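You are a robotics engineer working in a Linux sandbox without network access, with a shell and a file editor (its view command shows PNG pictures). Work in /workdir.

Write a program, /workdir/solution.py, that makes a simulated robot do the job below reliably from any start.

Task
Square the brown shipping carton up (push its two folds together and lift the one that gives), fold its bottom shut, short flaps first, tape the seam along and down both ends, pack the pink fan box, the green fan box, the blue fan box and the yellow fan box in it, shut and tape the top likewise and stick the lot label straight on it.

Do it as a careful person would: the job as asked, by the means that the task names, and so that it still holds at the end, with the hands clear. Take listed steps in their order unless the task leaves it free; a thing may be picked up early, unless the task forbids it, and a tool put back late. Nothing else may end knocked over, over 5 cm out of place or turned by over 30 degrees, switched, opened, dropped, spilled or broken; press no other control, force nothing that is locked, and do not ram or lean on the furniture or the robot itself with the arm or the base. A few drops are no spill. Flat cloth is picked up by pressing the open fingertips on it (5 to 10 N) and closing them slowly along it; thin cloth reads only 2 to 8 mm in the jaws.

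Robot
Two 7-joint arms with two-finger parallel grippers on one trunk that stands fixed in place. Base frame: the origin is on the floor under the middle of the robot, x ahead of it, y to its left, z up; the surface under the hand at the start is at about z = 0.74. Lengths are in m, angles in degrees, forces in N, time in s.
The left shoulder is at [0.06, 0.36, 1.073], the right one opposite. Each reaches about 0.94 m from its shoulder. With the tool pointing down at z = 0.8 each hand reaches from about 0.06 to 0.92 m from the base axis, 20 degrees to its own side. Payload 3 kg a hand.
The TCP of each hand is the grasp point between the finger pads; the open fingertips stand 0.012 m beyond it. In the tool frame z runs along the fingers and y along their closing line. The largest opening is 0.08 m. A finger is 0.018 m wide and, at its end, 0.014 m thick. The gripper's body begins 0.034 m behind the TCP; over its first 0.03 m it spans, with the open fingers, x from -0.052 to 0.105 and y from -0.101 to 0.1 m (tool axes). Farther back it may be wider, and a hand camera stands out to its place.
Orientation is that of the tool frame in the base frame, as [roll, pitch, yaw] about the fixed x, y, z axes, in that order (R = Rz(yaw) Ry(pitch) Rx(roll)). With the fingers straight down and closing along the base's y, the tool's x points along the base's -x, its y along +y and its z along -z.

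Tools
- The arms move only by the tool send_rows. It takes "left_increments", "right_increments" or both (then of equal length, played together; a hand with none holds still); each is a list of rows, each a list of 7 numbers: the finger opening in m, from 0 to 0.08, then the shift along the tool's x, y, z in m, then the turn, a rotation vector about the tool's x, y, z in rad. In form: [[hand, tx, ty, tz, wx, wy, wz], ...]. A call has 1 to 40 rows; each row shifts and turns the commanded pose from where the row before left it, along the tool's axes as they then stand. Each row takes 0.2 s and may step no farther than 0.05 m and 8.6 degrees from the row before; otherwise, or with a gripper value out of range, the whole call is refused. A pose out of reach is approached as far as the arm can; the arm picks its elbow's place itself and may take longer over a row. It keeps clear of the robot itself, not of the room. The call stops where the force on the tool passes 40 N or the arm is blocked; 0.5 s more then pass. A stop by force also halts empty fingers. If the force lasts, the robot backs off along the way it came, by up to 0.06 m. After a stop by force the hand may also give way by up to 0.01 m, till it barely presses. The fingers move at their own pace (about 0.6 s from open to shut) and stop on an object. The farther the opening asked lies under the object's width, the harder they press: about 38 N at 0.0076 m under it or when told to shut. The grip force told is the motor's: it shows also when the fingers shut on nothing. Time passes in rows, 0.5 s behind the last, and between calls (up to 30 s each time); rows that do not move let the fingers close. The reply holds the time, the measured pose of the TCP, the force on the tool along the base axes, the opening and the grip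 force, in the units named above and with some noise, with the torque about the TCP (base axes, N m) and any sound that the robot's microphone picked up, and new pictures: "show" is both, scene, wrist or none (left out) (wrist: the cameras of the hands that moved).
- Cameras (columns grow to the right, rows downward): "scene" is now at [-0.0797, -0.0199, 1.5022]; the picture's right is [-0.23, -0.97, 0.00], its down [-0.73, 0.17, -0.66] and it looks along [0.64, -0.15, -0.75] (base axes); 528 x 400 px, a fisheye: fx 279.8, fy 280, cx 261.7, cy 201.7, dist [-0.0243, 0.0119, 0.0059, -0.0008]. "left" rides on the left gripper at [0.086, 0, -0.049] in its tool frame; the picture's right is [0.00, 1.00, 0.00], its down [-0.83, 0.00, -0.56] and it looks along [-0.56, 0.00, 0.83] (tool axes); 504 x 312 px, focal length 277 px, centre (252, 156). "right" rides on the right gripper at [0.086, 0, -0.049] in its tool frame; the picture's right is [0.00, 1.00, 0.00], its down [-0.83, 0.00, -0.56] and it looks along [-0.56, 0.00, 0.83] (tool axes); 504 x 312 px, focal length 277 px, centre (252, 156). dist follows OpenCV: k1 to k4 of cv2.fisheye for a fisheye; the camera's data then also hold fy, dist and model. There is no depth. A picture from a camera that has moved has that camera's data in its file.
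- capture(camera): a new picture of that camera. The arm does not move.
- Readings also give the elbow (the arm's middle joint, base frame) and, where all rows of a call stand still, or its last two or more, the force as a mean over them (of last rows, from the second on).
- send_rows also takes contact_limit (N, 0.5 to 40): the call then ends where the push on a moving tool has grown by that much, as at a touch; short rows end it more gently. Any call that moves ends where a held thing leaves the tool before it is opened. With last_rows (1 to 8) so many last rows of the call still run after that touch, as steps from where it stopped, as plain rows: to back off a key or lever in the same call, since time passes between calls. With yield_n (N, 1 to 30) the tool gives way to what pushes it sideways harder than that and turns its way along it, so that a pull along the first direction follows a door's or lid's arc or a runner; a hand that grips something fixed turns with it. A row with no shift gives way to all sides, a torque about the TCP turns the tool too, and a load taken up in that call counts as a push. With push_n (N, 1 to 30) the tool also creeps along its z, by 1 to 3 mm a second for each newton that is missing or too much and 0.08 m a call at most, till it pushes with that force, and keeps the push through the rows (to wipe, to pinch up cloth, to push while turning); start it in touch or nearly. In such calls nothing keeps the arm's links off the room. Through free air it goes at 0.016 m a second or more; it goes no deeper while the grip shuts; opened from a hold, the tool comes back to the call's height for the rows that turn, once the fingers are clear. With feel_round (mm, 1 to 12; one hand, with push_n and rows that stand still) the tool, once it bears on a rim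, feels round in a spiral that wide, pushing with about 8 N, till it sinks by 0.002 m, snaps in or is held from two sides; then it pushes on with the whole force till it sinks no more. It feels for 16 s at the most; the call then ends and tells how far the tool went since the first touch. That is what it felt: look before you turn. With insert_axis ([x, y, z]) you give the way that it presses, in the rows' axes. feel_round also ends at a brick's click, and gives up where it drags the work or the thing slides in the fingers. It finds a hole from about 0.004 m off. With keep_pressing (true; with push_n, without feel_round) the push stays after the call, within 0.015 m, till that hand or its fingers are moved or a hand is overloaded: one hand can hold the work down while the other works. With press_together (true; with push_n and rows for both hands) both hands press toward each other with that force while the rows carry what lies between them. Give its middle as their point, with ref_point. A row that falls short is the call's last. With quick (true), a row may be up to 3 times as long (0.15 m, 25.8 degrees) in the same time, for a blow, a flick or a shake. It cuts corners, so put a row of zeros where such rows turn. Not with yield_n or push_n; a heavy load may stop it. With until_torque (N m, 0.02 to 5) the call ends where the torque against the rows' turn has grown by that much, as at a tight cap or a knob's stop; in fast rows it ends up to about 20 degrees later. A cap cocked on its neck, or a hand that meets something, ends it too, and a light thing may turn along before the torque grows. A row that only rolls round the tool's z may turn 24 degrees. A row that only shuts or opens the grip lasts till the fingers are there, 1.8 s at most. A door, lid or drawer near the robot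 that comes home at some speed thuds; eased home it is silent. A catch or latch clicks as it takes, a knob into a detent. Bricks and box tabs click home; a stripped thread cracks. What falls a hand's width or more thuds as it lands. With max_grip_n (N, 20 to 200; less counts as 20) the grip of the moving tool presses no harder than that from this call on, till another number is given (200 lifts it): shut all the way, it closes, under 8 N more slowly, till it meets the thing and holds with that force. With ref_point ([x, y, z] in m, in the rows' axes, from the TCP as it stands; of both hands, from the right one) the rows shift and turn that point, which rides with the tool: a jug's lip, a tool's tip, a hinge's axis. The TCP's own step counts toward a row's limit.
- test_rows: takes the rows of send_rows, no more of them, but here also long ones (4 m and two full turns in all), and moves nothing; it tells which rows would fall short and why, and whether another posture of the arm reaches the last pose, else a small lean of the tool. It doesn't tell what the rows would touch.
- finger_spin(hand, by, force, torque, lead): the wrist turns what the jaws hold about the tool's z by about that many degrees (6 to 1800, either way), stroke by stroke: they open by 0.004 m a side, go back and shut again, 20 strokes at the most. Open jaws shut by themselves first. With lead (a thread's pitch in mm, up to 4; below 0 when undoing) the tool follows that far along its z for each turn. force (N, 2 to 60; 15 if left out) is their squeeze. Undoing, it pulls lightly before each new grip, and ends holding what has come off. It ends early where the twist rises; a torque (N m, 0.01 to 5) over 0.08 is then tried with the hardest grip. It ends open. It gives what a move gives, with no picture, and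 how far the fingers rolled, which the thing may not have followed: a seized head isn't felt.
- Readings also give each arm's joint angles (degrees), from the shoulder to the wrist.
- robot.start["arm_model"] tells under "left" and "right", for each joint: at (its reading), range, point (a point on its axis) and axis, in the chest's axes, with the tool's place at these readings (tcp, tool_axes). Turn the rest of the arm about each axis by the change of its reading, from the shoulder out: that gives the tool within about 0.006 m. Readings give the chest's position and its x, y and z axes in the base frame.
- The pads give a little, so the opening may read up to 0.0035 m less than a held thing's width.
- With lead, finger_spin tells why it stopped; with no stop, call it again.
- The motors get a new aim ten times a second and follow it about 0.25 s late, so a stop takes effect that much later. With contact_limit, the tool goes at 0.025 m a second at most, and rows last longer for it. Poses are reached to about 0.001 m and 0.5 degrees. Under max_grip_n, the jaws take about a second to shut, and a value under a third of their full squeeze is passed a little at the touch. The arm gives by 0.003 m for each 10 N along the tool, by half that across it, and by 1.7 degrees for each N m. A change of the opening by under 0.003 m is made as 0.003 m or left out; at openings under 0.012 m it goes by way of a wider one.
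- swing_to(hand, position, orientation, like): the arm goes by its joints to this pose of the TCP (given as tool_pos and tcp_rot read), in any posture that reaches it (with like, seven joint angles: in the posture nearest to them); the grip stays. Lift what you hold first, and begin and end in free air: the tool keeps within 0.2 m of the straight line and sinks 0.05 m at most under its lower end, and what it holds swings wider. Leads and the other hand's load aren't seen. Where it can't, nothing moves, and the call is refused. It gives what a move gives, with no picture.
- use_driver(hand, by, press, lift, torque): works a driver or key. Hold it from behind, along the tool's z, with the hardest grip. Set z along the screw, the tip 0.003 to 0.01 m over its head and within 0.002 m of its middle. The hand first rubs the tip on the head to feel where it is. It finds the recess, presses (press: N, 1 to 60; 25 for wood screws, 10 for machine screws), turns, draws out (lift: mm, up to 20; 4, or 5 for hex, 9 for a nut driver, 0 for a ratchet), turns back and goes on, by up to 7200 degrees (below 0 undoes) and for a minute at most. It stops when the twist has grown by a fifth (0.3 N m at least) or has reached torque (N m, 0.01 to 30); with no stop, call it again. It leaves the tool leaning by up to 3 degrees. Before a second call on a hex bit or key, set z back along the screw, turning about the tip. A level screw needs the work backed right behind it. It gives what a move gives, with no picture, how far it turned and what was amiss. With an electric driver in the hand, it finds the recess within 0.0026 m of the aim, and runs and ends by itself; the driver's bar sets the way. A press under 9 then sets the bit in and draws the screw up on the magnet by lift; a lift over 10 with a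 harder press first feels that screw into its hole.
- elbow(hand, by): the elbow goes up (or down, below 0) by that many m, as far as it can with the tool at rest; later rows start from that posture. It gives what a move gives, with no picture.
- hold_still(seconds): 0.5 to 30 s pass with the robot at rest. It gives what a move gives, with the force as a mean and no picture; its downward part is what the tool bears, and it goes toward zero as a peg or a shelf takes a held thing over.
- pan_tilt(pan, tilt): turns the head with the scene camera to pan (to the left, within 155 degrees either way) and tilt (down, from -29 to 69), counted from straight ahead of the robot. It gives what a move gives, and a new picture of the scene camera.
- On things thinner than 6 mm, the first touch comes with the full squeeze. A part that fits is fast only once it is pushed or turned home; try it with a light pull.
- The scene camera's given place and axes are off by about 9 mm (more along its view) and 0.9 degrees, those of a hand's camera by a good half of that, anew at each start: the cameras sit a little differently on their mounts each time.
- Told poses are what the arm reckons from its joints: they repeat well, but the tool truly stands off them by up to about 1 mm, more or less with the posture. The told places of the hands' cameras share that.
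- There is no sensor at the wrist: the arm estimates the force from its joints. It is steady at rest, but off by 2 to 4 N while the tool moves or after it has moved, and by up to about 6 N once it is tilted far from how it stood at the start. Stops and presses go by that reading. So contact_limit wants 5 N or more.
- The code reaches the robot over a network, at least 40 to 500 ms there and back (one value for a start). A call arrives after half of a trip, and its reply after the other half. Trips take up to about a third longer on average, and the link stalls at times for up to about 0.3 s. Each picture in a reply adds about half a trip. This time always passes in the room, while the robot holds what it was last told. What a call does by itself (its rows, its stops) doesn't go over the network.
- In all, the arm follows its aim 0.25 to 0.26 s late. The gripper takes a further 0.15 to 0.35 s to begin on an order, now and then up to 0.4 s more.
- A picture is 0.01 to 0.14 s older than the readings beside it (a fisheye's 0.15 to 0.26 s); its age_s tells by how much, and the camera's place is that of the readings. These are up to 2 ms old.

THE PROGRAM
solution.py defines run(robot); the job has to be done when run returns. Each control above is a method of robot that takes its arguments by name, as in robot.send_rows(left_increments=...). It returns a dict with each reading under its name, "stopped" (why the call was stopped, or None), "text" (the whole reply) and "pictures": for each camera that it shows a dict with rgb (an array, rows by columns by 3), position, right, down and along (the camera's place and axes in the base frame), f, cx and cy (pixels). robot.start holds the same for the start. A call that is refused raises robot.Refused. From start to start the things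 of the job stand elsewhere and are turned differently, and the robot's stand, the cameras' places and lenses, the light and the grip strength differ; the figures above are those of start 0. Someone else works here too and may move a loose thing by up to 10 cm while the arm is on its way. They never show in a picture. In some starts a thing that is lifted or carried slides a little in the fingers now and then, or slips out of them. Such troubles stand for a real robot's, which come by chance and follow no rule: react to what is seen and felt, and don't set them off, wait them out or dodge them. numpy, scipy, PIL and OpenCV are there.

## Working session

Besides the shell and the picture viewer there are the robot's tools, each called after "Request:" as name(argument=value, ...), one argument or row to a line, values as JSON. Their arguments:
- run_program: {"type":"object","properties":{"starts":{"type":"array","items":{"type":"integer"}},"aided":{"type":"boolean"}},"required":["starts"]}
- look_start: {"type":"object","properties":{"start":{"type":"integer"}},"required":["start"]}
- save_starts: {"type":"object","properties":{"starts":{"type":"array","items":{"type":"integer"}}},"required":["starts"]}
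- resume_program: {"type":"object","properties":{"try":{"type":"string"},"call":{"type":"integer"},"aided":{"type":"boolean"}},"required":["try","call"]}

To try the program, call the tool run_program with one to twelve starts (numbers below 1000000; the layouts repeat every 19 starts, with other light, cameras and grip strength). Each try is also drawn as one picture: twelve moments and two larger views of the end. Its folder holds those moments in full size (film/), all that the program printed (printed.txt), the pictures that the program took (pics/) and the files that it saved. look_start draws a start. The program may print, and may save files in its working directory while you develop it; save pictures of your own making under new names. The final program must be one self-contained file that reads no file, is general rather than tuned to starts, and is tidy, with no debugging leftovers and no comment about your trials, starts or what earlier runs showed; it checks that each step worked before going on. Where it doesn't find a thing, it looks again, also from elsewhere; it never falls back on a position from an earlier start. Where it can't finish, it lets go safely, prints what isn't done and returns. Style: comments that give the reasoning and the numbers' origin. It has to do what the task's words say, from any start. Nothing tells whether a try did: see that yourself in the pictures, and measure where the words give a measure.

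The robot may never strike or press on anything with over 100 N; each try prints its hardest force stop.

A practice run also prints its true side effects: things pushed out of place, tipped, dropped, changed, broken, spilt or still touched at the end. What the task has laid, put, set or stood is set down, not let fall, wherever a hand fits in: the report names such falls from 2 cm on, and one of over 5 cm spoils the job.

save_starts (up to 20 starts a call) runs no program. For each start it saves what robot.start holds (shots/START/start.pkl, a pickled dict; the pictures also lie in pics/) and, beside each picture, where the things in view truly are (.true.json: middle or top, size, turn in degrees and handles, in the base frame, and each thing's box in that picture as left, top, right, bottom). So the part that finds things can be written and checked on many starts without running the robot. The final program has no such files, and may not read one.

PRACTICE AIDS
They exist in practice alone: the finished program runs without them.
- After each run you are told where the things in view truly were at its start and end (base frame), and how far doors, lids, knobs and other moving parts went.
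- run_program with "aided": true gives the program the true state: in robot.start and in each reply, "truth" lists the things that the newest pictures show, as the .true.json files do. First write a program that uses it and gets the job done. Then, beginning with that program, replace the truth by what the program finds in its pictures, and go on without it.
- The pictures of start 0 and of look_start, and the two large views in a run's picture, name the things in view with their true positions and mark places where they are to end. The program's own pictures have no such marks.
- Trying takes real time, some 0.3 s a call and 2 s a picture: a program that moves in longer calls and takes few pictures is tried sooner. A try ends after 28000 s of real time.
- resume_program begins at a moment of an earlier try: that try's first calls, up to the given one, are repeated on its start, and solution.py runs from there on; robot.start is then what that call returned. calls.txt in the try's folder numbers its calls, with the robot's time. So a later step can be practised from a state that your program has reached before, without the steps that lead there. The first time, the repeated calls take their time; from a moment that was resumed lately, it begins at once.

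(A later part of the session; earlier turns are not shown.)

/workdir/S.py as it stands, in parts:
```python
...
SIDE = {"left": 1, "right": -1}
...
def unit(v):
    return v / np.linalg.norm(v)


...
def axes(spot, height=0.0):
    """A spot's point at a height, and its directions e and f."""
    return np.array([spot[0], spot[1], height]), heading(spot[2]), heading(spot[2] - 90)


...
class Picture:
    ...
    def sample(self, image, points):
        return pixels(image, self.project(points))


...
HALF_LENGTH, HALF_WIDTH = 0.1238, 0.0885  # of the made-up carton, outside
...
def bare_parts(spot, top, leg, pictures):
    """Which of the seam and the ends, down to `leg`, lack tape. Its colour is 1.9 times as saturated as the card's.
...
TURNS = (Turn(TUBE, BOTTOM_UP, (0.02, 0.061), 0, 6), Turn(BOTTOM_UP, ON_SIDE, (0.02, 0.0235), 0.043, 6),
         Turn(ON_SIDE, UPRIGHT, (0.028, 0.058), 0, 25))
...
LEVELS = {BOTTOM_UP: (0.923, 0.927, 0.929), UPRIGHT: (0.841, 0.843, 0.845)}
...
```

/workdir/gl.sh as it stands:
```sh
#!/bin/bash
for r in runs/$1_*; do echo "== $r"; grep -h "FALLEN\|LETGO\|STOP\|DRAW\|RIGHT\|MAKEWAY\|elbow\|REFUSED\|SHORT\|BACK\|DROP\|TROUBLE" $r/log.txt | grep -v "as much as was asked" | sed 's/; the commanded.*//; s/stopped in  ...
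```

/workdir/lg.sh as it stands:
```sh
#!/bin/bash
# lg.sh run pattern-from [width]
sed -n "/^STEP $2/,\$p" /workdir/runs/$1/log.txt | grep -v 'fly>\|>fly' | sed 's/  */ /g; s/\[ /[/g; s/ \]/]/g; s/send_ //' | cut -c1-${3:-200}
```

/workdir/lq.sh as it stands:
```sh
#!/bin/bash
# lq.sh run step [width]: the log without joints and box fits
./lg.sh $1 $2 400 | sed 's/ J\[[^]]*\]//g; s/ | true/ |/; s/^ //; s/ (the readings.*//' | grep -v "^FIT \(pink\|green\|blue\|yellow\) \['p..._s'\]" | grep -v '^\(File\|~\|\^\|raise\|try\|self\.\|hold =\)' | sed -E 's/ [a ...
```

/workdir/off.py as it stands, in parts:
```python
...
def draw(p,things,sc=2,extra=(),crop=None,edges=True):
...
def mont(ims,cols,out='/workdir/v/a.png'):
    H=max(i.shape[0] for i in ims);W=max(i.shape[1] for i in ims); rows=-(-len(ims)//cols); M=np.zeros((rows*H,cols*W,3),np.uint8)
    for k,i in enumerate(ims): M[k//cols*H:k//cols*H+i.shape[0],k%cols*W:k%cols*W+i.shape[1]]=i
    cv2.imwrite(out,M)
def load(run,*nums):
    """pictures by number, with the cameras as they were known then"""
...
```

```bash
cd /workdir && sed -i 's/grep -v "as much as was asked"/grep -v "as much as was asked\\|lift_elbow"/' gl.sh && cat src/g_job.py | sed -n 420,918p
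```

```text
                    90 * share - 90, CLASPED) for share in np.linspace(0, 1, 19)]
        try:
            rig.move(**both(at_end, *turning, (last + Z * 0.035, goal[2], 0, CLASPED)), step=0.02)
        except Trouble:  # it is set down as it stood before the hands let go
            rig.move(**both(at_end, turning[0], (first, start[2], -90, CLASPED)), step=0.01)
            raise
        rig.move(**both(at_end, *[(last + Z * 0.035 * (1 - share), goal[2], 0, CLASPED, 6 + (turn.tilt - 6) * min(1, share * 1.15))
                                  for share in np.linspace(0, 1, 13)[1:]]), step=0.003)
        self.carton, self.stance, self.flaps = goal, turn.after, OPEN
        self.unclasp(last, turn.tilt)

    def carry_carton(self, goal, tilt=25):
        start, height = self.carton, self.stance.height + CARRY_UP
        self.clasp(axes(start, height)[0], 0, tilt)
        for spot, lift, step in ((start, 0.03, 0.008), (goal, 0.03, 0.008), (goal, 0, 0.003)):  # it sags by half of the lift
            self.rig.move(**both(at_end, (axes(spot, height + lift)[0], spot[2], 0, CLASPED, tilt)), step=step, turn=2)
        self.carton = goal
        self.unclasp(axes(goal, height)[0], tilt)

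    def fetch(self):
        """The arms have room to work on the carton only near the work spot, so one that has strayed is carried back."""
        if apart(self.carton, self.work) > 0.025:
            self.carry_carton(self.work)

    # ------------------------------------------------------------ flaps

    def fold_short_flaps(self):
        """A flap springs back by about 49 degrees, so each is held at 136, deep in the empty carton."""
        def keys(*pairs):
            return both(on_short_flap, *[(self.carton, *pair) for pair in pairs])

        self.fetch()
        self.fly(**keys((-0.02, 0.17), (-0.015, 0.1)))
        self.confirm()
        self.rig.move(**keys((-0.015, 0.07), (0, 0.07), (0.025, 0.063), (0.045, 0.048), (0.057, 0.025), (0.06, 0.002)), step=0.008)
        deep = (0.06, -0.03), (0.05, -0.033), (0.042, -0.036), (0.036, -0.038)
        self.rig.move(**keys(*deep), step=0.004)
        self.rig.wait(12)
        self.rig.move(**keys(*deep[-2::-1], (0.06, 0.01)), step=0.006)
        self.rig.move(**keys((0.06, 0.06), (0.03, 0.15)))
        self.flaps = (85, 0, 85, 0)
        self.measure()
        if min(self.flaps[::2]) < 40:  # between the upright long flaps a lying one shows little of its angle
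            raise Trouble("a short flap has not stayed down")

    def long_flap_path(self, side, *keys):
        return [on_long_flap(side, self.carton, self.stance, *key) for key in keys]

    def reach_long_flaps(self, angles):
        """Each hand comes from its own end. The right one goes on to its flap, and the left one's way there is given.

        The right arm swings that last piece too: rows would turn its wrist's bulge towards the left hand.
        """
        self.fetch()
        poses = {hand: on_long_flap(SIDE[hand], self.carton, self.stance, angle, off=0.02) for hand, angle in zip(HANDS, angles)}
        self.fly(**{hand: pose.moved(Z * 0.16 + heading(self.carton[2]) * 0.12 * SIDE[hand]) for hand, pose in poses.items()})
        self.fly(right=poses["right"], over=poses["right"].position[2] + 0.16)
        return [poses["left"].moved(Z * 0.1), poses["left"]]

    def release_long_flaps(self):
        """After a while under the fingers the flaps stay at about 50 degrees, low enough for one hand to press both."""
        self.rig.wait(10)
        _, e, f = axes(self.carton)
        self.rig.move(**{hand: [self.rig.aim[hand].moved(Z * 0.1 - f * 0.03 * side + e * out * side) for out in (0, 0.12)]
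                         for hand, side in SIDE.items()}, step=0.015)
        self.flaps = FOLDED
        self.measure()
        if min(self.flaps[::2]) < 60 or min(self.flaps[1::2]) < 40:
            raise Trouble("the flaps have not stayed folded")

    def fold_long_flaps(self):
        self.rig.move(left=self.reach_long_flaps((0, 0)))
        keys = [(angle,) for angle in range(0, 61, 10)] + [(angle, 0.047) for angle in (66, 75, 84)]
        self.rig.move(**{hand: self.long_flap_path(side, *keys) for hand, side in SIDE.items()}, step=0.008)
        self.release_long_flaps()

    def fold_short_top_flaps(self):
        """The boxes leave no room to overbend the short flaps. So one finger of each hand holds its short flap down
        while the other draws the far long flap over both; that flap then keeps them down.
        """
        rig = self.rig

        def corners(*keys):
            return both(at_corner, *[(self.carton, *key) for key in keys])

        self.fetch()
        self.fly(**corners((-0.08, 0.2, 0.023, -25), (-0.03, 0.1, 0.023, -25), (-0.015, 0.05, 0.023, -25)))
        self.confirm()
        short = (0, 0.05), (0.02, 0.045), (0.024, 0.03), (0.024, 0.01), (0.024, -0.008)
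        rig.move(**corners(*[(*pair, 0.023, -25) for pair in short]), step=0.005)
        rig.move(**corners(*[(0.024, -0.008, 0.023, -25 - 18 * min(1, 2 * share), 0.08 - 0.06 * share)
                             for share in np.linspace(0, 1, 16)[1:]]), loose=True)
        # The far finger, 0.034 from the near one's back, now stays put on its flap while the near one slips out.
        height, across = 0.034 * sind(43) - 0.008, 0.034 * cosd(43) + 0.023
        rig.move(**corners(*[(0.024, height, across, -43 + 36 * min(1, 1.6 * share), 0.02 + 0.044 * share, True)
                             for share in np.linspace(0, 1, 13)[1:]]), loose=True)
        rig.move(**corners((0.024, 0.004, across - 0.003, -7, 0.064, True)), step=0.003, loose=True)
        rig.wait(6)
        away = (0.024, 0.03, 0.055), (0, 0.08, 0.06), (-0.05, 0.15, 0.05), (-0.08, 0.22, 0.05)
        rig.move(**corners(*[(*key, -7, 0.064, True) for key in away]), step=0.01, loose=True)
        self.flaps = (88, 0, 88, 49)
        self.measure()
        if min(self.flaps[::2]) < 60 or self.flaps[3] < 35:
            raise Trouble("the short flaps have not stayed down")

    def fold_long_top_flaps(self):
        """The right hand presses the far flap home and so holds the carton against the push on the near one."""
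        rig, descent = self.rig, self.reach_long_flaps((0, 30))
        rig.move(right=self.long_flap_path(-1, (35,), (50,), (60,), (66, 0.05), (75, 0.05), (85, 0.05), (90, 0.05, -0.006)), step=0.008)
        rig.move(left=descent)
        keys = [(angle,) for angle in range(0, 61, 10)] + [(angle, 0.047) for angle in (66, 75, 86)]
        rig.move(left=self.long_flap_path(1, *keys), step=0.008)
        self.release_long_flaps()

    # ------------------------------------------------------------ tape

    def sight_gun(self):
        """Brings the open fingers over the gun's handle, looking on the way down, and tells if the gun has stayed put."""
        rig = self.rig
        self.fly(right=pivoting(self.gun, NOMINAL_HOLD, 0).opened(0.05).raised(0.92))
        for z, look in ((0.92, self.refit), (0.815, self.still_there)):
            spot = self.gun
            pose = pivoting(spot, NOMINAL_HOLD, 0).opened(0.05)
            rig.move(right=[pose.raised(rig.aim["right"].position[2]), pose.raised(z)])
            gun = lying("gun", GUN + Z * GUN_Z, spot)
            seen = look(gun, "right", "scene")
            self.gun = (gun if seen else self.locate("the tape gun", find_gun)).spot
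            if not seen or apart(self.gun, spot) > 0.012:
                return False
        return True

    def take_gun(self, way):
        """Grips the handle loosely, lets the gun swing nose down in the jaws along a way, grips it hard and tells if it has it."""
        rig, first = self.rig, way[0].opened(0.05)
        with contextlib.suppress(Touched, Dropped):
            rig.move(right=[first.moved(-0.04 * first.R[:, 2]), first], step=0.005, contact_limit=10)
            if 0.016 < rig.grip("right", 0, 20) < 0.028:  # the handle is 0.022 wide
                self.gun_out, self.hold, self.put_back = True, NOMINAL_HOLD, self.withdraw_gun
                rig.move(right=way[1:], step=0.012)
                if rig.grip("right", 0) > 0.016:
                    rig.move(right=rig.aim["right"].moved(Z * 0.05), step=0.015)
                    return True
        self.put_back = None
        rig.grip("right", 0.05)
        return False

    def pick_gun(self):
        """Takes the gun from its place. It fails once the gun has slipped out."""
        self.park("right")
        for _ in range(5):
            if not self.sight_gun():
                continue
            if not self.gun_out and apart(self.gun, self.gun_home) > 0.04:  # someone has given it a new place
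                self.gun_home = self.gun
            if self.take_gun([pivoting(self.gun, NOMINAL_HOLD, pitch) for pitch in np.linspace(0, NOMINAL_HOLD[0], 16)]):
                return
            if self.gun_out:
                raise Dropped("the tape gun has slipped out")
        raise Trouble("the tape gun could not be picked up")

    def shove_gun(self, gun):
        rig, (pose, shift) = self.rig, plan_shove(gun, self.table, self.blocks_around())
        self.fly(right=pose.moved(Z * 0.06))
        with contextlib.suppress(Touched):
            rig.move(right=pose, step=0.005, contact_limit=10)
            rig.move(right=pose.moved(shift), step=0.005, contact_limit=15)
        rig.move(right=rig.aim["right"].moved(-0.015 * unit(shift)), step=0.005)

    def make_way(self, gun):
        spot, tilt = plan_making_way(gun, self.carton, self.stance, self.table, self.fixed_blocks())
        passed = [rims(made_up(self.stance, self.carton + (spot - self.carton) * share).quads()) for share in (0.5, 1)]
        self.clear_away(*passed, *carrying_uses(spot, self.stance, tilt))
        self.carry_carton(spot, tilt)

    def recover_gun(self):
        """Gets a gun that has slipped out back to about its place, and the right way up."""
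        rig = self.rig
        for _ in range(8):
            part = find_gun_part(list(self.outlooks()), self.table)
            pictures = list(self.outlooks({"right": (part, (-70, 10, 90))}))
            gun = find_fallen_gun(pictures, find_gun_part(pictures, self.table))
            self.gun = np.append(gun.position[:2], bearing(gun.R[:, 0]))
            if gun.R[2, 2] > cosd(15) and apart(self.gun, self.gun_home) < 0.08:
                return
            try:
                way = plan_righting(gun, self.table, self.blocks_around())
            except NoRoom:
                remedy, other = (self.shove_gun, self.make_way) if on_edge(gun) else (self.make_way, self.shove_gun)
                try:
                    remedy(gun)
                except NoRoom:
                    other(gun)
                continue
            first = way[0].opened(0.05)
            self.fly(right=first.moved(-0.08 * first.R[:, 2]))
            if self.take_gun(way):
                beside = (gun.carrying(ROLLER) - axes(self.carton)[0]) @ heading(self.carton[2]) < -HALF_LENGTH - 0.06
                self.return_gun() if beside else self.withdraw_gun()
            if not self.gun_out:
                return
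        raise Trouble("the tape gun could not be brought back")

    def measure_hold(self):
        """The gun may have slid in the jaws, so the left camera sees how it sits."""
        rig, (left, right) = self.rig, showing(self.work).values()
        self.carry("right", right, over=GUN_CLEAR_Z)
        self.fly(left=[watching(1, self.carton), within_reach("left", left)])
        gun, pictures = carried("gun", GUN, rig.pose("right"), gun_holding, self.hold, (6, 0.006, 0.004)), [rig.picture("left")]
        rig.move(left=watching(1, self.carton))
        search(gun, pictures, [(self.hold[0] + turn, *self.hold[1:]) for turn in range(-20, 21, 5)], (3, 0.006, 0))
        fit([gun], pictures, (0.008, 0.005, 0.003))
        if not found(gun, 0.3):  # the tape and the roller are left out of its shape, and hide part of it from here
            raise Trouble("the tape gun does not sit in the hand as it should")
        self.hold = gun.values

    def return_gun(self):
        """Stands the gun on its nose at its place, lets it swing down flat in the loose jaws and sees how it lies."""
        rig, hold = self.rig, self.hold
        upright = pivoting(self.gun_home, hold, hold[0])
        self.carry("right", upright.moved(Z * 0.035), over=GUN_CLEAR_Z)
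        with contextlib.suppress(Touched):  # a gun that has drooped meets the table sooner
            rig.move(right=upright.moved(Z * 0.002), step=0.004, contact_limit=10)
        rig.grip("right", 0, 20)
        rig.move(right=[pivoting(self.gun_home, hold, pitch) for pitch in np.linspace(hold[0], 0, 16)[1:]], step=0.012, loose=True)
        rig.grip("right", 0.05)
        self.put_back = None
        self.rise("right", to=0.92)
        gun = lying("gun", GUN + Z * GUN_Z, self.gun_home)
        self.gun_out = not (self.refit(gun, "right", "scene") and apart(gun.spot, self.gun_home) < 0.03)
        self.gun = gun.spot
        self.rise("right")

    def withdraw_gun(self):
        """From anywhere: the gun goes home high up once the left hand is out of the way."""
        if self.rig.opening("right") > 0.016:
            self.rig.grip("right", 0)
            self.rise("right", to=GUN_CLEAR_Z)
            if self.rig.aim["left"].position[2] < 1.05:
                with contextlib.suppress(Trouble):
                    self.release_carton(0.08)  # flaps without tape spring up by 0.06
            self.return_gun()

    def follow_carton(self, *cameras):
        """The empty carton sways or slides under the hands, and the tape takes only within 0.012 of the seam."""
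        carton = lying("card", SHUT_CARTON + Z * LEVELS[self.stance][2], self.carton)
        pictures = [self.rig.picture(name) for name in cameras]
        search(carton, pictures, [carton.values], (0.008, 0.008, 4))
        fit([carton], pictures, (0.01, 0.005, 0.003))
        if not found(carton, 0.35) or apart(carton.spot, self.carton) > 0.045:  # the gun hides much of it
            raise Trouble("the carton is not where it was")
        self.carton = carton.spot

    def hold_carton(self, along):
        """The left hand presses the long flaps down with about 19 N.

        It first swings into a posture whose wrist bulges away from the gun; a swing sags, so that is done beside the carton.
        """
        holder = partial(holding, self.carton, self.stance, along)
        self.fly(left=[holder(47, 0.025).moved(-axes(self.carton)[2] * out) for out in (0.13, 0)], over=TABLE, wrist=-175)
        self.rig.move(left=[*map(holder, (47, 54, 62, 70, 80, 90)), holder(90, -0.012)], step=0.004, turn=2)
        if self.rig.pose("left").position[2] > holder(90, 0.004).position[2]:
            raise Trouble("the long flaps do not lie flat")
        self.follow_carton(*HANDS)

    def release_carton(self, height=0.02):
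        """Straight towards the robot at first, which keeps the hand's camera 0.02 from the gun."""
        lifted = self.rig.aim["left"].raised(LEVELS[self.stance][2] + 0.015 + height)
        self.rig.move(left=[lifted, lifted.moved(Z * 0.005 - axes(self.carton)[2] * 0.13)], step=0.02)
        self.glide(left=standing_by(self.carton, self.stance), step=0.02)

    def start_strip(self, turn, held_at):
        """The left hand holds the flaps and the carton while the roller climbs an end and comes down on the seam.

        The climb works the handle out of the jaws by up to 0.015, so the roller is lowered till tape is heard coming off.
        """
        rig, hold = self.rig, self.hold
        rig.lift_elbow("right")
        self.hold_carton(held_at)
        spot = shifted(self.carton, 0, 0, turn)
        rig.move(right=[rolling(spot, self.stance, hold, *key) for key in ((0.18, 0, -78), (0.17, -0.05, -83))], step=0.008)
        rig.move(right=up_the_end(spot, self.stance, hold, rig.readings["right_finger_force"]), step=0.003, turn=2)
        for slide in np.arange(0.017, -0.008, -0.003):
            self.hold = hold - np.array([0, slide, 0])
            rig.move(right=rolling(spot, self.stance, self.hold, 0.11, ON_SEAM, STEEP, 4), step=0.004)
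            if "rip" in rig.readings["heard"]:
                return self.release_carton()
        self.hold = hold
        raise Trouble("the tape does not stick")

    def tape_from_left(self):
        """Up the left end and along the seam; lifting the gun then tears the tape on its blade."""
        rig = self.rig
        rig.move(right=gun_approach(self.carton, self.stance, self.hold), step=0.03)
        self.start_strip(0, -0.075)
        self.follow_carton("right")
        gun, way = partial(rolling, self.carton, self.stance, self.hold), np.linspace((0.105, STEEP), (-0.115, -55), 10)
        rig.move(right=[gun(along, ON_SEAM, pitch, 5.8) for along, pitch in way], step=0.008)
        rig.move(right=gun(-0.17, 0.08, -55), step=0.008)
        self.flaps = SHUT

    def tape_from_right(self):
        """Up the right end and lapped over the first strip."""
        rig, turning = self.rig, gun_turning(self.carton, self.stance, self.hold)
        beside = rolling(shifted(self.carton, 0, 0, 180), self.stance, self.hold, 0.18, 0, -80)
        rig.move(right=[gun_approach(self.carton, self.stance, self.hold)[0], *turning, beside], step=0.02)
        self.start_strip(180, 0.06)
        gun = partial(rolling, shifted(self.carton, 0, 0, 180), self.stance, self.hold)
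        rig.move(right=[gun(0.105, ON_SEAM, STEEP, 5.8), gun(0.08, ON_SEAM, STEEP, 5.8), gun(0.085, 0.1, STEEP)], step=0.008)
        rig.move(right=turning[::-1], step=0.02)

    def tape(self):
        """Tapes till nothing is bare. The tape should run 0.06 down the ends; if after five goes it does not, 0.04 will do."""
        for leg in (0.06,) * 5 + (0.04,) * 3:
            if self.gun_out:
                self.recover_gun()
                self.measure()
            bare = bare_parts(self.carton, LEVELS[self.stance][2], leg, self.pictures)
            if not bare and not self.gun_out:
                return
            self.fetch()
            self.pick_gun()
            self.measure_hold()
            for strip, needed in ((self.tape_from_left, bare - {"right end"}), (self.tape_from_right, "right end" in bare)):
                if not needed:
                    continue
                if self.hold[1] < -0.139 or not 75 < self.hold[0] < 95:  # the handle, which ends at -0.152, has worked loose
                    break
                self.confirm()
                self.fly(left=standing_by(self.carton, self.stance))
                strip()
                self.measure_hold()
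            self.return_gun()
            self.measure()
        raise Trouble("the tape does not stick")

    # ------------------------------------------------------------ packing

    def packed(self):
        """The colours that the left hand sees inside the carton, from above it."""
        self.fly(left=inside(self.carton, 1.02, 0, opening=0.08))
        picture = self.rig.picture("left")
        floor = grid(self.carton, np.arange(-0.115, 0.116, 0.005), np.arange(-0.08, 0.081, 0.005), 0.785)
        # A box's top covers 230 of these points; print and shadows take up to half of them.
        return [colour for colour in BOX_COLOURS if picture.sample(picture.mask(colour) * picture.clear, floor).sum() > 40]

    def pack(self, colour):
        """The first two boxes go to the ends, the others between them."""
        for _ in range(7):
            if self.offered == colour and colour in self.packed():  # it may have got there in spite of trouble
                self.boxes.pop(colour, None)
                return self.measure()
            self.fetch()
            self.locate_boxes()
            try:
                grip = self.pick_box(colour, lambda spot: plan_grip(spot, PACKING_GRIPS, self.blocks_around(colour)))
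                self.offered = colour
                self.lay_in(colour, grip, *PLACES[-len(self.boxes)])
            except NoRoom:
                self.move_box(colour, rims(self.carton_shape().quads()))
            except Dropped:
                self.put_back = None
        raise Trouble(f"the {colour} fan box could not be packed")

    def lay_in(self, colour, grip, side, along, pushed_to):
        rig = self.rig

        def at(z, along, roll=0, opening=0.0, across=0.027):
            return inside(self.carton, z, side * along, across, side * roll, opening)

        self.carry_box(at(0.99, 0))
        box = carried(colour, FAN_BOX, rig.pose("left"), box_holding, (grip[1], grip[3], 0), (0.01, 0.005, 8))
        fit([box], [rig.picture("left")])
        # Box and hand share the 0.17 between the long walls only if it is held 0.009 to 0.045 beyond its middle.
        if found(box) and not (0.011 < box.values[0] < 0.043 and abs(box.values[2]) < 12):
            return self.put_back()
        # The hand's body is nearly as long as the carton, so it gets off the middle only by leaning.
        rig.move(left=[at(z, 0.014, 13) for z in (0.88, 0.84)], step=0.012)
        for along in (along, along - 0.006):  # a finger that lands on a packed box tries again nearer to the middle
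            with contextlib.suppress(Touched):
                rig.move(left=[at(0.825, along, 13), at(0.783, along, 13)], step=0.005, contact_limit=10)
            if rig.pose("left").position[2] < 0.798:
                break
        rig.move(left=rig.pose("left").opened(0))  # this takes the wrist off a flap that it may have come to rest on
        rig.grip("left", 0.058)
        self.put_back = None
        rig.move(left=[at(0.815, along - 0.005, 13, 0.058), at(0.83, 0, 0, 0.058)], step=0.008)
        if pushed_to:  # the fingers go down shut beside the box and push it by opening
            opening = min(0.08, 2 * pushed_to)
            first, last = along - 0.039, pushed_to - 0.014 - opening / 2
            rig.grip("left", 0)
            with contextlib.suppress(Touched):
                rig.move(left=[at(0.82, first), at(0.777, first, across=0.024)], step=0.005, contact_limit=10)
                shares = *np.linspace(0.1, 1, 10), 1, 1
                rig.move(left=[at(0.777, first + (last - first) * share, 0, opening * share, 0.024) for share in shares], loose=True)
            rig.move(left=at(0.8, last - 0.006, 0, opening - 0.01), step=0.01, loose=True)
        rig.move(left=at(1.0, 0, 0, None), step=0.03)

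    # ------------------------------------------------------------ the label

    def sight_label(self):
        """Looks at the label from where the left hand is, and tells if it lies where it was thought to."""
        spot, label = self.label, lying("white", LABEL, self.label)
        seen = self.refit(label, "left", "scene")
        self.label = aligned((label if seen else self.locate("the label", find_label)).spot, spot)
        return seen and apart(self.label, spot) < 0.012

    def peel_label(self):
        """Slides the carton aside if need be, pinches the label's loose end and peels it off the feeder."""
        rig = self.rig
        for _ in range(4):
            self.fly(left=gaze(np.append(self.label[:2], LABEL_Z), self.label[2], 0.34, 15))
            if not self.sight_label():
                continue
            goal = plan_labelling(self.carton, self.label, self.table, self.fixed_blocks())
            if goal is not self.carton:
                self.drag(goal, LEVELS[UPRIGHT][2] - 0.003)
            self.park("right")
            before = peeling(self.label, -0.035, 0.04)
            self.fly(left=[before.moved(Z * 0.12), before.moved(Z * 0.03)])
            if self.sight_label():
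                break
        else:
            raise Trouble("the label does not stay in its place")
        rig.move(left=[peeling(self.label, pulled, 0.04) for pulled in (-0.035, 0)], step=0.005, contact_limit=10)
        rig.grip("left", 0)
        rig.move(left=[peeling(self.label, pulled) for pulled in (0.02, 0.06, 0.115)], step=0.004)
        rig.move(left=rig.aim["left"].moved(Z * 0.06 - heading(self.label[2]) * 0.03), step=0.01)
        self.park("left")
        left_behind = lying("white", LABEL, self.label)
        fit([left_behind], [rig.picture("scene")])
        if found(left_behind):
            raise Trouble("the label has stayed on the feeder")
        self.label_on = "hand"

    def lay_label(self):
        """The left hand lays the hanging end on and pays the label out; the right one holds that end down."""
        rig, lay, dab = self.rig, partial(laying, self.carton), partial(dabbing, self.carton)
        self.fly(left=lay(0, 0.181), right=dab(-0.1, 0.1))
        self.confirm()
        rig.move(left=lay(0, 0.096), step=0.02)
        # The fingertips stay 0.099, the label's free length, from where its end has come down.
        way = (-0.0105, 0.0874), (-0.001, 0.076), (0.007, 0.0655), (0.0145, 0.055), (0.021, 0.045), (0.026, 0.032), (0.031, 0.028)
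        rig.move(left=[lay(*key) for key in way], step=0.004)
        rig.move(right=[dab(-0.08, 0.04), dab(-0.052, 0.012)], step=0.02)
        rig.move(right=[dab(-0.052, -0.003), dab(-0.052, 0.005), dab(-0.03, 0.005), dab(-0.03, -0.003)], step=0.003)
        rig.grip("left", 0.014)
        self.label_on = "carton"
        rig.move(left=[lay(0.055, 0.028, 0.014), lay(0.09, 0.03, 0.014)], step=0.003)
        rig.move(left=lay(0.2, 0.15, 0.014))

    def stick_label(self):
        rig = self.rig
        if self.label_on == "feeder":
            self.peel_label()
        if self.label_on == "hand":
            self.lay_label()
        else:
            self.fly(right=dabbing(self.carton, -0.03, 0.03))
        for along in (-0.01, 0.01, 0.03, 0.045):
            rig.move(right=[rig.aim["right"].moved(Z * 0.015), *[dabbing(self.carton, along, z) for z in (0.012, -0.003)]], step=0.005)
        self.measure()
        label = lying("white", LABEL + Z * (LEVELS[UPRIGHT][2] - LABEL_Z), shifted(self.carton, 0, -LABEL_ACROSS))
        fit([label], self.pictures)
        if not found(label) or abs(label.spot[2] - self.carton[2]) > 5:
            raise Trouble("the label does not lie straight on the carton")

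    def attempt(self, step):
        """Does a step; after trouble the hands let go, the carton is looked at anew and the step is begun again."""
        for tries_left in (3, 2, 1, 0):
            try:
                if tries_left < 3 and self.carton is not None:
                    self.measure()
                return step()
            except Trouble as trouble:
                self.let_go()
                if not tries_left:
                    raise
                print(f"Trying again because {trouble}.")

    def steps(self):
        return [("look at the table", self.survey), ("square the carton up", self.square_up),
                ("stand it bottom up", partial(self.turn, TURNS[0])), ("fold the short bottom flaps", self.fold_short_flaps),
                ("fold the long bottom flaps", self.fold_long_flaps), ("tape the bottom", self.tape),
                ("lay it on its side", partial(self.turn, TURNS[1])), ("stand it upright", partial(self.turn, TURNS[2])),
                *[(f"pack the {colour} fan box", partial(self.pack, colour)) for colour in BOX_COLOURS],
                ("fold the short top flaps", self.fold_short_top_flaps), ("fold the long top flaps", self.fold_long_top_flaps),
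                ("tape the top", self.tape), ("stick the label on", self.stick_label),
                ("clear the hands", partial(self.park, *HANDS))]


def run(robot):
    job = Job(robot)
    steps = job.steps()
    for i, (_, step) in enumerate(steps):
        try:
            job.attempt(step)
        except Trouble as trouble:
            print(f"Stopped because {trouble}. Not done: " + "; ".join(name for name, _ in steps[i:]) + ".")
            return
```

```bash
cd /workdir && cat off.py | head -60; ls runs/119_start61/pics | sed -n '118,132p' | tr '\n' ' '; ls runs/119_start61 | head -20 | tr '\n' ' '
```

```text
from S import *
import pickle,glob,json
np.set_printoptions(precision=4, suppress=True, linewidth=200)
def start_pics(s):
    st=pickle.load(open(f'/workdir/shots/{s}/start.pkl','rb'))
    sp=np.concatenate([arm_spheres(h,st[h+'_joint angles']) for h in HANDS]+[hand_spheres(np.array(st[h+'_tool_pos']),down(0),0.08) for h in HANDS])
    return {n:Picture(Camera(n),d,sp) for n,d in st['pictures'].items()}
def run_pics(d,cams=None,sel='*'):
    cams=cams or {n:Camera(n) for n in('scene','left','right')}; out=[]
    for f in sorted(glob.glob(f'{d}/p{sel}_*.pkl')):
        k=pickle.load(open(f,'rb')); sp=np.concatenate([arm_spheres(h,k['joints'][h]) for h in HANDS]+[hand_spheres(*k['pose'][h]) for h in HANDS])
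        p=Picture(cams[k['name']],k['data'],sp); p.k=k; p.tag=f.split('/')[-1][:-4]; t=k['truth'] or []
        p.truth={x['name']:x for x in (t['things'] if isinstance(t,dict) else t)}; out.append(p)
    return out,cams
def draw(p,things,sc=2,extra=(),crop=None,edges=True):
    im=cv2.resize(p.data['rgb'][:,:,::-1],None,fx=sc,fy=sc,interpolation=cv2.INTER_CUBIC)
    cl=cv2.resize(p.clear,None,fx=sc,fy=sc,interpolation=cv2.INTER_NEAREST); im[cl==0]=im[cl==0]*0.6
    T=lambda uv:np.int32(((uv+0.5)*sc-0.5)*8)
    for t in things:
        for q in t.quads():
            r=(q[:,None]+(np.roll(q,-1,0)-q)[:,None]*np.arange(4)[:,None]/4).reshape(-1,3); cv2.polylines(im,[T(p.project(r))],True,(255,255,0),1,cv2.LINE_AA,3)
        if edges and t.colour!='dark':
            n,E=outline(t,p,0.006)
            if E:
                for uv in E[4]: cv2.circle(im,tuple(int(v) for v in T(uv)),8,(0,0,255),-1,cv2.LINE_AA,3)
    for P in extra: cv2.polylines(im,[T(p.project(P))],False,(0,255,0),1,cv2.LINE_AA,3)
    if crop: im=im[int(crop[1]*sc):int(crop[3]*sc),int(crop[0]*sc):int(crop[2]*sc)]
    cv2.putText(im,getattr(p,'tag',''),(3,14),0,0.5,(0,255,255),1)
    return im
def mont(ims,cols,out='/workdir/v/a.png'):
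    H=max(i.shape[0] for i in ims);W=max(i.shape[1] for i in ims); rows=-(-len(ims)//cols); M=np.zeros((rows*H,cols*W,3),np.uint8)
    for k,i in enumerate(ims): M[k//cols*H:k//cols*H+i.shape[0],k%cols*W:k%cols*W+i.shape[1]]=i
    cv2.imwrite(out,M)
def load(run,*nums):
    """pictures by number, with the cameras as they were known then"""
    out=[]
    for n in nums:
        f=glob.glob(f'/workdir/runs/{run}/p{n:03d}_*.pkl')[0]; k=pickle.load(open(f,'rb'))
        c=Camera(k['name']); c.cast,c.error=k['cams'][k['name']]
        sp=np.concatenate([arm_spheres(h,k['joints'][h]) for h in HANDS]+[hand_spheres(*k['pose'][h]) for h in HANDS])
        p=Picture(c,k['data'],sp); p.k=k; p.tag=f.split('/')[-1][:-4]; t=k['truth'] or []
        p.truth={x['name']:x for x in (t['things'] if isinstance(t,dict) else t)}; out.append(p)
    return out
288_scene.png 290_right.json 290_right.png 291_scene.json 291_scene.png 301_left.json 301_left.png 303_scene.json 303_scene.png 311_left.json 311_left.png 312_right.json 312_right.png 322_right.json 322_right.png calls.txt film film.png log.txt p000_scene.pkl p001_left.pkl p002_left.pkl p003_left.pkl p004_right.pkl p005_right.pkl p006_right.pkl p007_scene.pkl p008_left.pkl p009_scene.pkl p010_left.pkl p011_scene.pkl p012_scene.pkl p013_scene.pkl p014_scene.pkl p015_left.pkl 
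```

View /workdir/runs/119_start61/film.png

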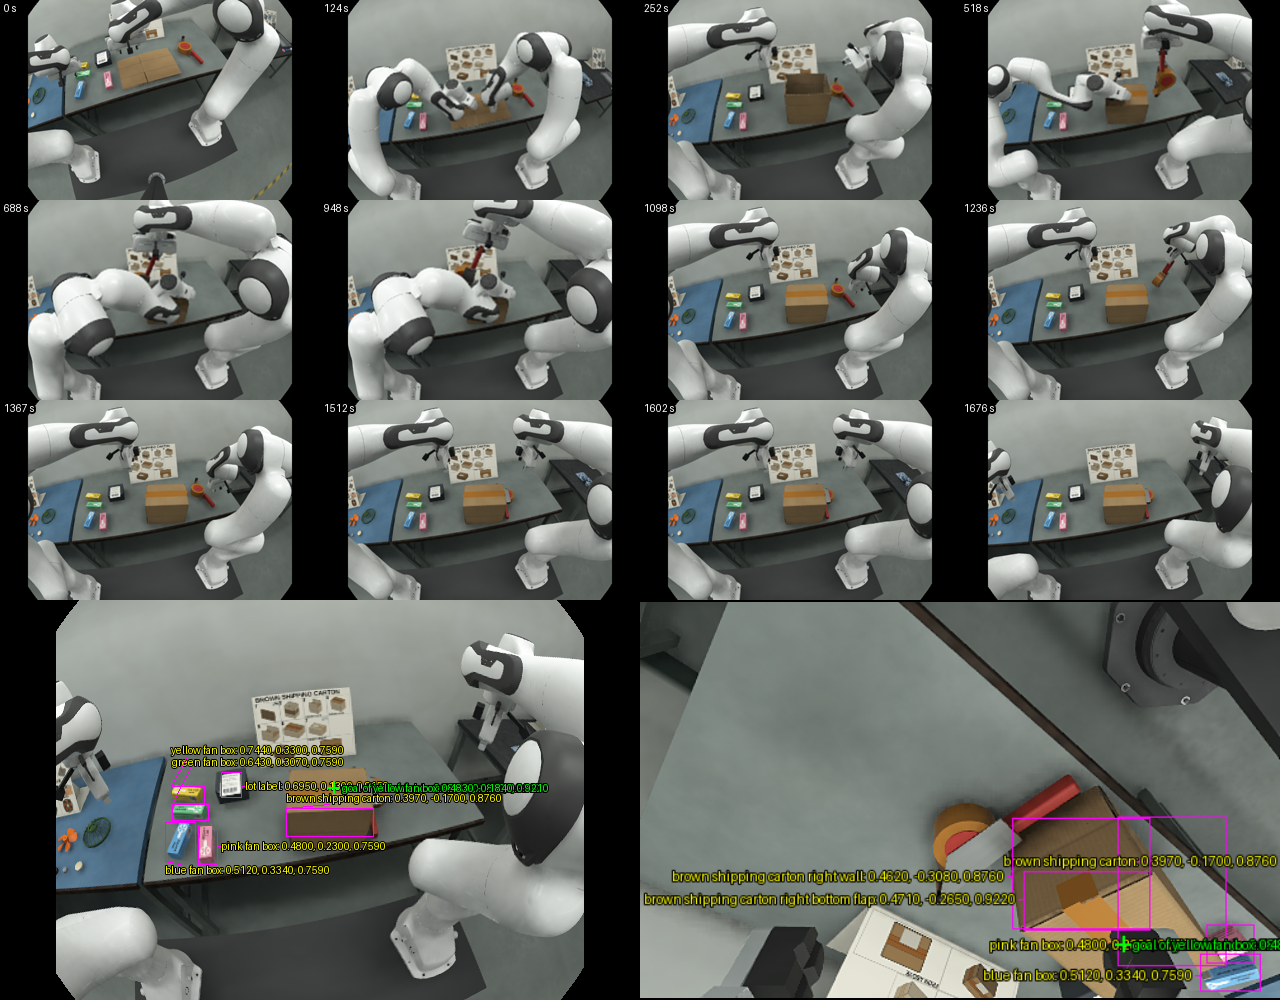

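```bash
cd /workdir && grep -n "def bare_parts" -A38 src/d_things.py; grep -n "def find_gun_part" -A62 src/d_things.py; grep "BARE" runs/119_start61/log.txt | cut -c1-200
```

```text
225:def bare_parts(spot, top, leg, pictures):
226-    """Which of the seam and the ends, down to `leg`, lack tape. Its colour is 1.9 times as saturated as the card's.
227-
228-    A highlight can bleach it in one picture, so each place counts with the picture that shows it best.
229-    """
230-    middle, e, f = axes(spot, top)
231-    places = [("seam", middle + e * along, Z) for along in np.linspace(-0.11, 0.11, 12)]
232-    places += [(f"{hand} end", middle + side * e * HALF_LENGTH - Z * depth, side * e)
233-               for hand, side in SIDE.items() for depth in np.arange(0.013, leg, 0.019)]
234-
235-    def taped(point, normal, picture):
236-        points = point + f * np.array([[-0.008], [0.008], [-0.055], [0.055]])
237-        if unit(picture.data["position"] - point) @ normal < 0.2 or picture.sample(picture.clear, points).min() < 1:
238-            return False
239-        saturation = picture.sample(abs(picture.chroma) / (picture.bright + 1), points)
240-        return saturation[:2].min() > 1.3 * saturation[2:].mean()
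241-
242-    return {part for part, *where in places if not any(taped(*where, picture) for picture in pictures)}
142:def find_gun_part(pictures, table):
143-    """The point over the table that most pictures show amid the gun's colour."""
144-    points = np.array([grid(table, np.arange(0, 0.6, 0.012), np.arange(-TABLE_WIDTH, 0, 0.012), z) for z in np.arange(GUN_Z, 1, 0.015)])
145-    votes = sum(picture.sample(cv2.blur(np.float32(picture.mask("gun") * picture.clear), (21, 21)), points) for picture in pictures)
146-    return points.reshape(-1, 3)[votes.argmax()]
147-
148-
149-def find_fallen_gun(pictures, part):
150-    """The gun's frame, whichever way up it has landed, from a point on the roll or the handle."""
151-    def turned(angles):
152-        return rot(Z, angles[0]) @ rot(Y, angles[1]) @ rot(X, angles[2])
153-
154-    def gun_frame(values):
155-        return Pose(values[:3] - turned(values[3:]) @ ROLL, turned(values[3:]))
156-
157-    def gains(picture):
158-        coloured, red = picture.mask("gun"), picture.mask("red")
159-        miss = np.where(picture.mask("card"), -0.1, -0.6)  # the carton may hide a part
160-        layers = np.where(coloured, 1 - 0.8 * red, miss), np.where(coloured, 0.2 + 0.8 * red, miss), -0.6 * coloured
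161-        return [np.float32(layer * picture.clear) for layer in layers]
162-
163-    def score(values):
164-        """The gun's parts are painted over each other as they are seen."""
165-        gun, total = gun_frame(values), 0
166-        for picture, (orange, red, steel) in views:
167-            from_below = (picture.data["position"] - gun.position) @ gun.R[:, 2] < 0
168-            red_parts = np.concatenate([GUN[:6], HUB * [1, 1, -1 if from_below else 1]])
169-            seen = np.zeros_like(red)
170-            for gain, quads in [(orange, GUN[6:]), (red, red_parts), (steel, PLATE)][:2 + from_below]:
171-                cv2.copyTo(gain, picture.silhouette(gun.carrying(quads)), seen)
172-            total += seen.sum()
173-        return total
174-
175-    def guesses(attitude):
176-        anchors = itertools.product(range(0, 360, 15), ((0, 0, 0), (0, 0.035, 0), (-0.1, -0.026, 0), (-0.15, -0.026, 0)))
177-        return [np.append(part - turned((turn, *attitude)) @ anchor, (turn, *attitude)) for turn, anchor in anchors]
178-
179-    views = [(picture, gains(picture)) for picture in pictures]
180-    steps, attitudes = (0.015, 0.015, 0.015, 12, 15, 20), itertools.product((-10, 45), (0, 90, 180, 270))
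181-    best = climb(score, [climb(score, guesses(attitude), steps) for attitude in attitudes], np.divide(steps, 2))
182-    if score(best) < 3000:  # in three close pictures it scores 5000 to 14000 if rightly placed, else about 1000
183-        raise Trouble("the tape gun was not found")
184-    return gun_frame(best)
185-
186-
187-def find_label(picture, table):
188-    """The white label is told from other white things by the dark feeder that it lies on."""
189-    inner = np.array([*place([0.05, -0.03, 0], table)[:2], table[2]])
190-    feeder = find(lying("dark", FEEDER), picture, inner, 0.012, 0.79, range(0, 360, 30), depth=0.5)
191-    label = lying("white", LABEL)
192-    middle = place([0.03, 0, 0], feeder.spot)
193-    near = np.zeros_like(picture.clear)
194-    cv2.fillConvexPoly(near, np.int32(picture.project(middle + Z * LABEL_Z + [heading(a) * 0.11 for a in range(0, 360, 20)])), 1)
195-    guesses = [(middle[0] + dx, middle[1], angle) for dx in (-0.03, 0) for angle in range(-90, 90, 12)]
196-    search(label, [picture], guesses, steps=(0.01, 0.01, 8), within=near)
197-    label.values[2] = wrap(label.values[2], 180)  # a feeder offers the loose end to the worker
198-    return label
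199-
200-
201-def find_leaflet(picture, table):
202-    leaflet = lying("white", LEAFLET)
203-    board = cv2.morphologyEx(np.uint8(picture.mask("white")), cv2.MORPH_CLOSE, np.ones((11, 11), np.uint8))
204-    guesses = grid(table, np.arange(0.3, 0.6, 0.05), np.arange(-1.1, -0.1, 0.06), 0).reshape(-1, 3) + [0, 0, table[2]]
```

```bash
cd /workdir && cat > k82.py <<'E'
from off import *
import sys
run='119_start61'
fs=sorted(glob.glob(f'runs/{run}/p*_*.pkl'))
print([f.split('/')[-1][:-4] for f in fs][40:75])
E
python3 k82.py; ./lq.sh 119_start61 5 150 | grep -n "FIT card" | head -20; cat dbg.py | sed -n 1,125p | cut -c1-170 | grep -n "def \|log(" | head -50
```

```text
['p040_left', 'p041_right', 'p042_right', 'p043_left', 'p044_scene', 'p045_left', 'p046_right', 'p047_left', 'p048_right', 'p049_scene', 'p050_scene', 'p051_left', 'p052_right', 'p053_right', 'p054_scene', 'p055_right', 'p056_scene', 'p057_left', 'p058_scene', 'p059_left', 'p060_right', 'p061_right', 'p062_left', 'p063_scene', 'p064_left', 'p065_right', 'p066_left', 'p067_right', 'p068_scene', 'p069_scene', 'p070_left', 'p071_right', 'p072_right', 'p073_scene', 'p074_right']
15:FIT card ['p039_s'] [0.4872 -0.2021 80.1781 1.488 82.6922 48.0639 82.8922 48.8567] m0.94 n265 | [0.399, -0.183, 0.876] -100.0 90 bbf=47.5 bw=90.8 fbf=
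19:FIT card ['p040_l', 'p041_r'] [0.4827 -0.2009 79.9121] m0.68 n55 | [0.398, -0.182, 0.876] -100.0 90 bbf=90.3 bw=92.2 fbf=90.3 ftf=1.1 lbf=90.4 lw=87.8
29:FIT card ['p042_r'] [0.4814 -0.1999 80.1121] m0.79 n46 | [0.397, -0.182, 0.876] -100.0 90 bbf=90.3 bw=92.2 fbf=90.3 ftf=1.8 lbf=90.4 lw=87.8 rbf=91.2 
38:FIT card ['p044_s'] [0.4821 -0.2004 80.4292 2.3655 89.9578 89.9677 89.7813 89.9472] m0.98 n279 | [0.397, -0.182, 0.876] -100.0 90 bbf=90.3 bw=92.2 fbf
43:FIT card ['p045_l', 'p046_r'] [0.4797 -0.2065 79.7116] m0.69 n44 | [0.396, -0.182, 0.876] -100.0 90 bbf=90.3 bw=92.2 fbf=90.3 ftf=1.9 lbf=90.4 lw=87.8
69:FIT card ['p050_s', 'p051_l', 'p052_r'] [0.4813 -0.2003 79.8623 2.2672 90. 136.1473 88.8288 104.371] m0.80 n627 | [0.396, -0.182, 0.876] -100.0 90 bbf
83:FIT card ['p058_s'] [0.4815 -0.2008 80.7372 2.688 90. 89.9647 89.0927 90.0144] m0.99 n276 | [0.396, -0.182, 0.876] -100.0 90 bbf=90.3 bw=92.2 fbf=90.3
87:FIT card ['p059_l', 'p060_r'] [0.4809 -0.2027 79.8903] m0.80 n68 | [0.397, -0.182, 0.876] -100.0 90 bbf=90.3 bw=92.2 fbf=90.3 ftf=1.8 lbf=90.5 lw=87.8
96:FIT card ['p061_r'] [0.4805 -0.2 80.1159] m0.67 n41 | [0.396, -0.182, 0.876] -100.0 90 bbf=90.3 bw=92.2 fbf=90.3 ftf=2.2 lbf=90.5 lw=87.8 rbf=91.2 rw=
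105:FIT card ['p063_s'] [0.4815 -0.2006 80.9839 2.9192 90. 89.9723 90.009 89.9946] m0.98 n274 | [0.396, -0.182, 0.876] -100.0 90 bbf=90.3 bw=92.2 fbf=90.3
110:FIT card ['p064_l', 'p065_r'] [0.4794 -0.2068 79.7953] m0.68 n44 | [0.396, -0.182, 0.876] -100.0 90 bbf=90.3 bw=92.2 fbf=90.3 ftf=1.9 lbf=90.5 lw=87.8
136:FIT card ['p069_s', 'p070_l', 'p071_r'] [0.4812 -0.2003 80.0079 2.584 89.6575 100.0595 88.8985 115.0574] m0.84 n637 | [0.396, -0.182, 0.876] -100.0 90
150:FIT card ['p077_s'] [0.4814 -0.201 80.888 2.8828 89.6575 89.9707 89.1425 90.0476] m0.99 n274 | [0.396, -0.182, 0.876] -100.0 90 bbf=90.3 bw=92.2 fbf=9
154:FIT card ['p078_l', 'p079_r'] [0.4812 -0.203 79.9434] m0.81 n67 | [0.397, -0.182, 0.876] -100.0 90 bbf=90.3 bw=92.2 fbf=90.3 ftf=1.4 lbf=90.5 lw=87.8 
164:FIT card ['p080_r'] [0.4809 -0.2005 80.0889] m0.78 n45 | [0.396, -0.182, 0.876] -100.0 90 bbf=90.3 bw=92.3 fbf=90.3 ftf=1.8 lbf=90.5 lw=87.8 rbf=91.2 
173:FIT card ['p082_s'] [0.4814 -0.2011 81.0135 2.9355 90. 89.9621 89.9646 90.0297] m0.98 n273 | [0.396, -0.182, 0.876] -100.0 90 bbf=90.3 bw=92.3 fbf=90.
178:FIT card ['p083_l', 'p084_r'] [0.4795 -0.207 79.791] m0.69 n45 | [0.396, -0.182, 0.876] -100.0 90 bbf=90.3 bw=92.3 fbf=90.3 ftf=1.7 lbf=90.5 lw=87.7 r
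205:FIT card ['p088_s', 'p089_l', 'p090_r'] [0.4813 -0.2006 79.8668 2.0749 86.0102 135.5968 88.2366 149.7532] m0.81 n643 | [0.397, -0.182, 0.876] -100.0 9
219:FIT card ['p096_s'] [0.4818 -0.2012 80.3949 2.5097 85.6551 89.9477 88.5091 89.9843] m0.98 n282 | [0.397, -0.182, 0.876] -100.0 90 bbf=90.3 bw=92.3 fbf
223:FIT card ['p097_l', 'p098_r'] [0.4818 -0.2034 79.8871] m0.80 n67 | [0.398, -0.183, 0.876] -100.0 90 bbf=90.3 bw=92.3 fbf=90.3 lbf=90.5 lw=87.7 rbf=91.
7:def LOG(*a):
10:def _wrap(cls, name):
11:    def deco(f):
14:def _truth(rig):
19:def _(orig, self, name):
28:def _(orig, self, control, **k):
47:def fit(things, pictures, *a, **k):
58:def _(orig, self):
60:def run(robot):
79:def TRUE_ROLLER(job, spot, tag=''):
88:def TRUE_CARTON(job, tag=''):
97:def TRUE_SPOT(job):
105:def find_fallen_gun(pictures, roll):
112:def plan_shove(*a):
115:def plan_righting(*a):
118:def plan_making_way(*a):
```

```bash
cd /workdir && cat > k82.py <<'E'
from off import *
run='119_start61'
P=load(run,50,51,52)
spot=np.array([0.4813,-0.2003,79.86])
top=LEVELS[TURNS[0].after][2]
print(bare_parts(spot,top,0.06,P),bare_parts(spot,top,0.04,P))
middle,e,f=axes(spot,top)
places = [("seam", middle + e * along, Z) for along in np.linspace(-0.11, 0.11, 12)]
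places += [(f"{hand} end", middle + side * e * HALF_LENGTH - Z * depth, side * e) for hand, side in SIDE.items() for depth in np.arange(0.013, 0.06, 0.019)]
for part,point,normal in places:
    o=[]
    for p in P:
        points = point + f * np.array([[-0.008], [0.008], [-0.055], [0.055]])
        s=p.sample(abs(p.chroma)/(p.bright+1),points)
        o.append(f"{unit(p.data['position']-point)@normal:5.2f} {p.sample(p.clear,points).min():.0f} {s[:2].min()/s[2:].mean():.2f}")
    print(part,' | '.join(o))
Q=load(run,126,127,128,129,130,131,132,133,134,135,136)
print([q.tag for q in Q])
mont([draw(p,[],1) for p in P+Q[:9]],3)
E
python3 k82.py
```

```text
{'right end', 'left end'} set()
seam  0.68 1 2.17 |  0.55 1 0.92 |  0.82 1 1.57
seam  0.69 1 2.11 |  0.57 1 0.93 |  0.79 1 1.83
seam  0.69 1 2.05 |  0.59 1 1.09 |  0.76 1 1.86
seam  0.69 1 2.05 |  0.61 1 1.29 |  0.73 1 1.53
seam  0.70 1 2.03 |  0.64 1 1.47 |  0.70 1 1.32
seam  0.70 1 2.08 |  0.66 1 1.68 |  0.67 1 1.17
seam  0.70 1 2.10 |  0.69 1 1.79 |  0.65 1 1.09
seam  0.70 1 2.08 |  0.72 1 1.89 |  0.62 1 1.04
seam  0.70 1 2.06 |  0.75 1 1.88 |  0.60 1 1.05
seam  0.70 1 2.15 |  0.78 1 1.82 |  0.58 1 1.10
seam  0.70 1 2.16 |  0.81 1 1.79 |  0.56 1 1.07
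seam  0.70 1 2.12 |  0.84 1 1.74 |  0.54 1 1.28
left end -0.05 1 3.19 |  0.49 1 2.06 | -0.84 1 1.11
left end -0.05 1 0.95 |  0.47 1 2.02 | -0.82 1 1.10
left end -0.05 1 0.67 |  0.45 1 0.99 | -0.80 1 1.10
right end -0.24 1 2.26 | -0.83 1 0.84 |  0.53 1 1.88
right end -0.24 1 0.74 | -0.81 1 1.01 |  0.50 1 1.78
right end -0.23 1 0.60 | -0.80 1 1.22 |  0.48 1 1.03
['p126_scene', 'p127_right', 'p128_right', 'p129_right', 'p130_scene', 'p131_left', 'p132_right', 'p133_scene', 'p134_left', 'p135_left', 'p136_left']
```

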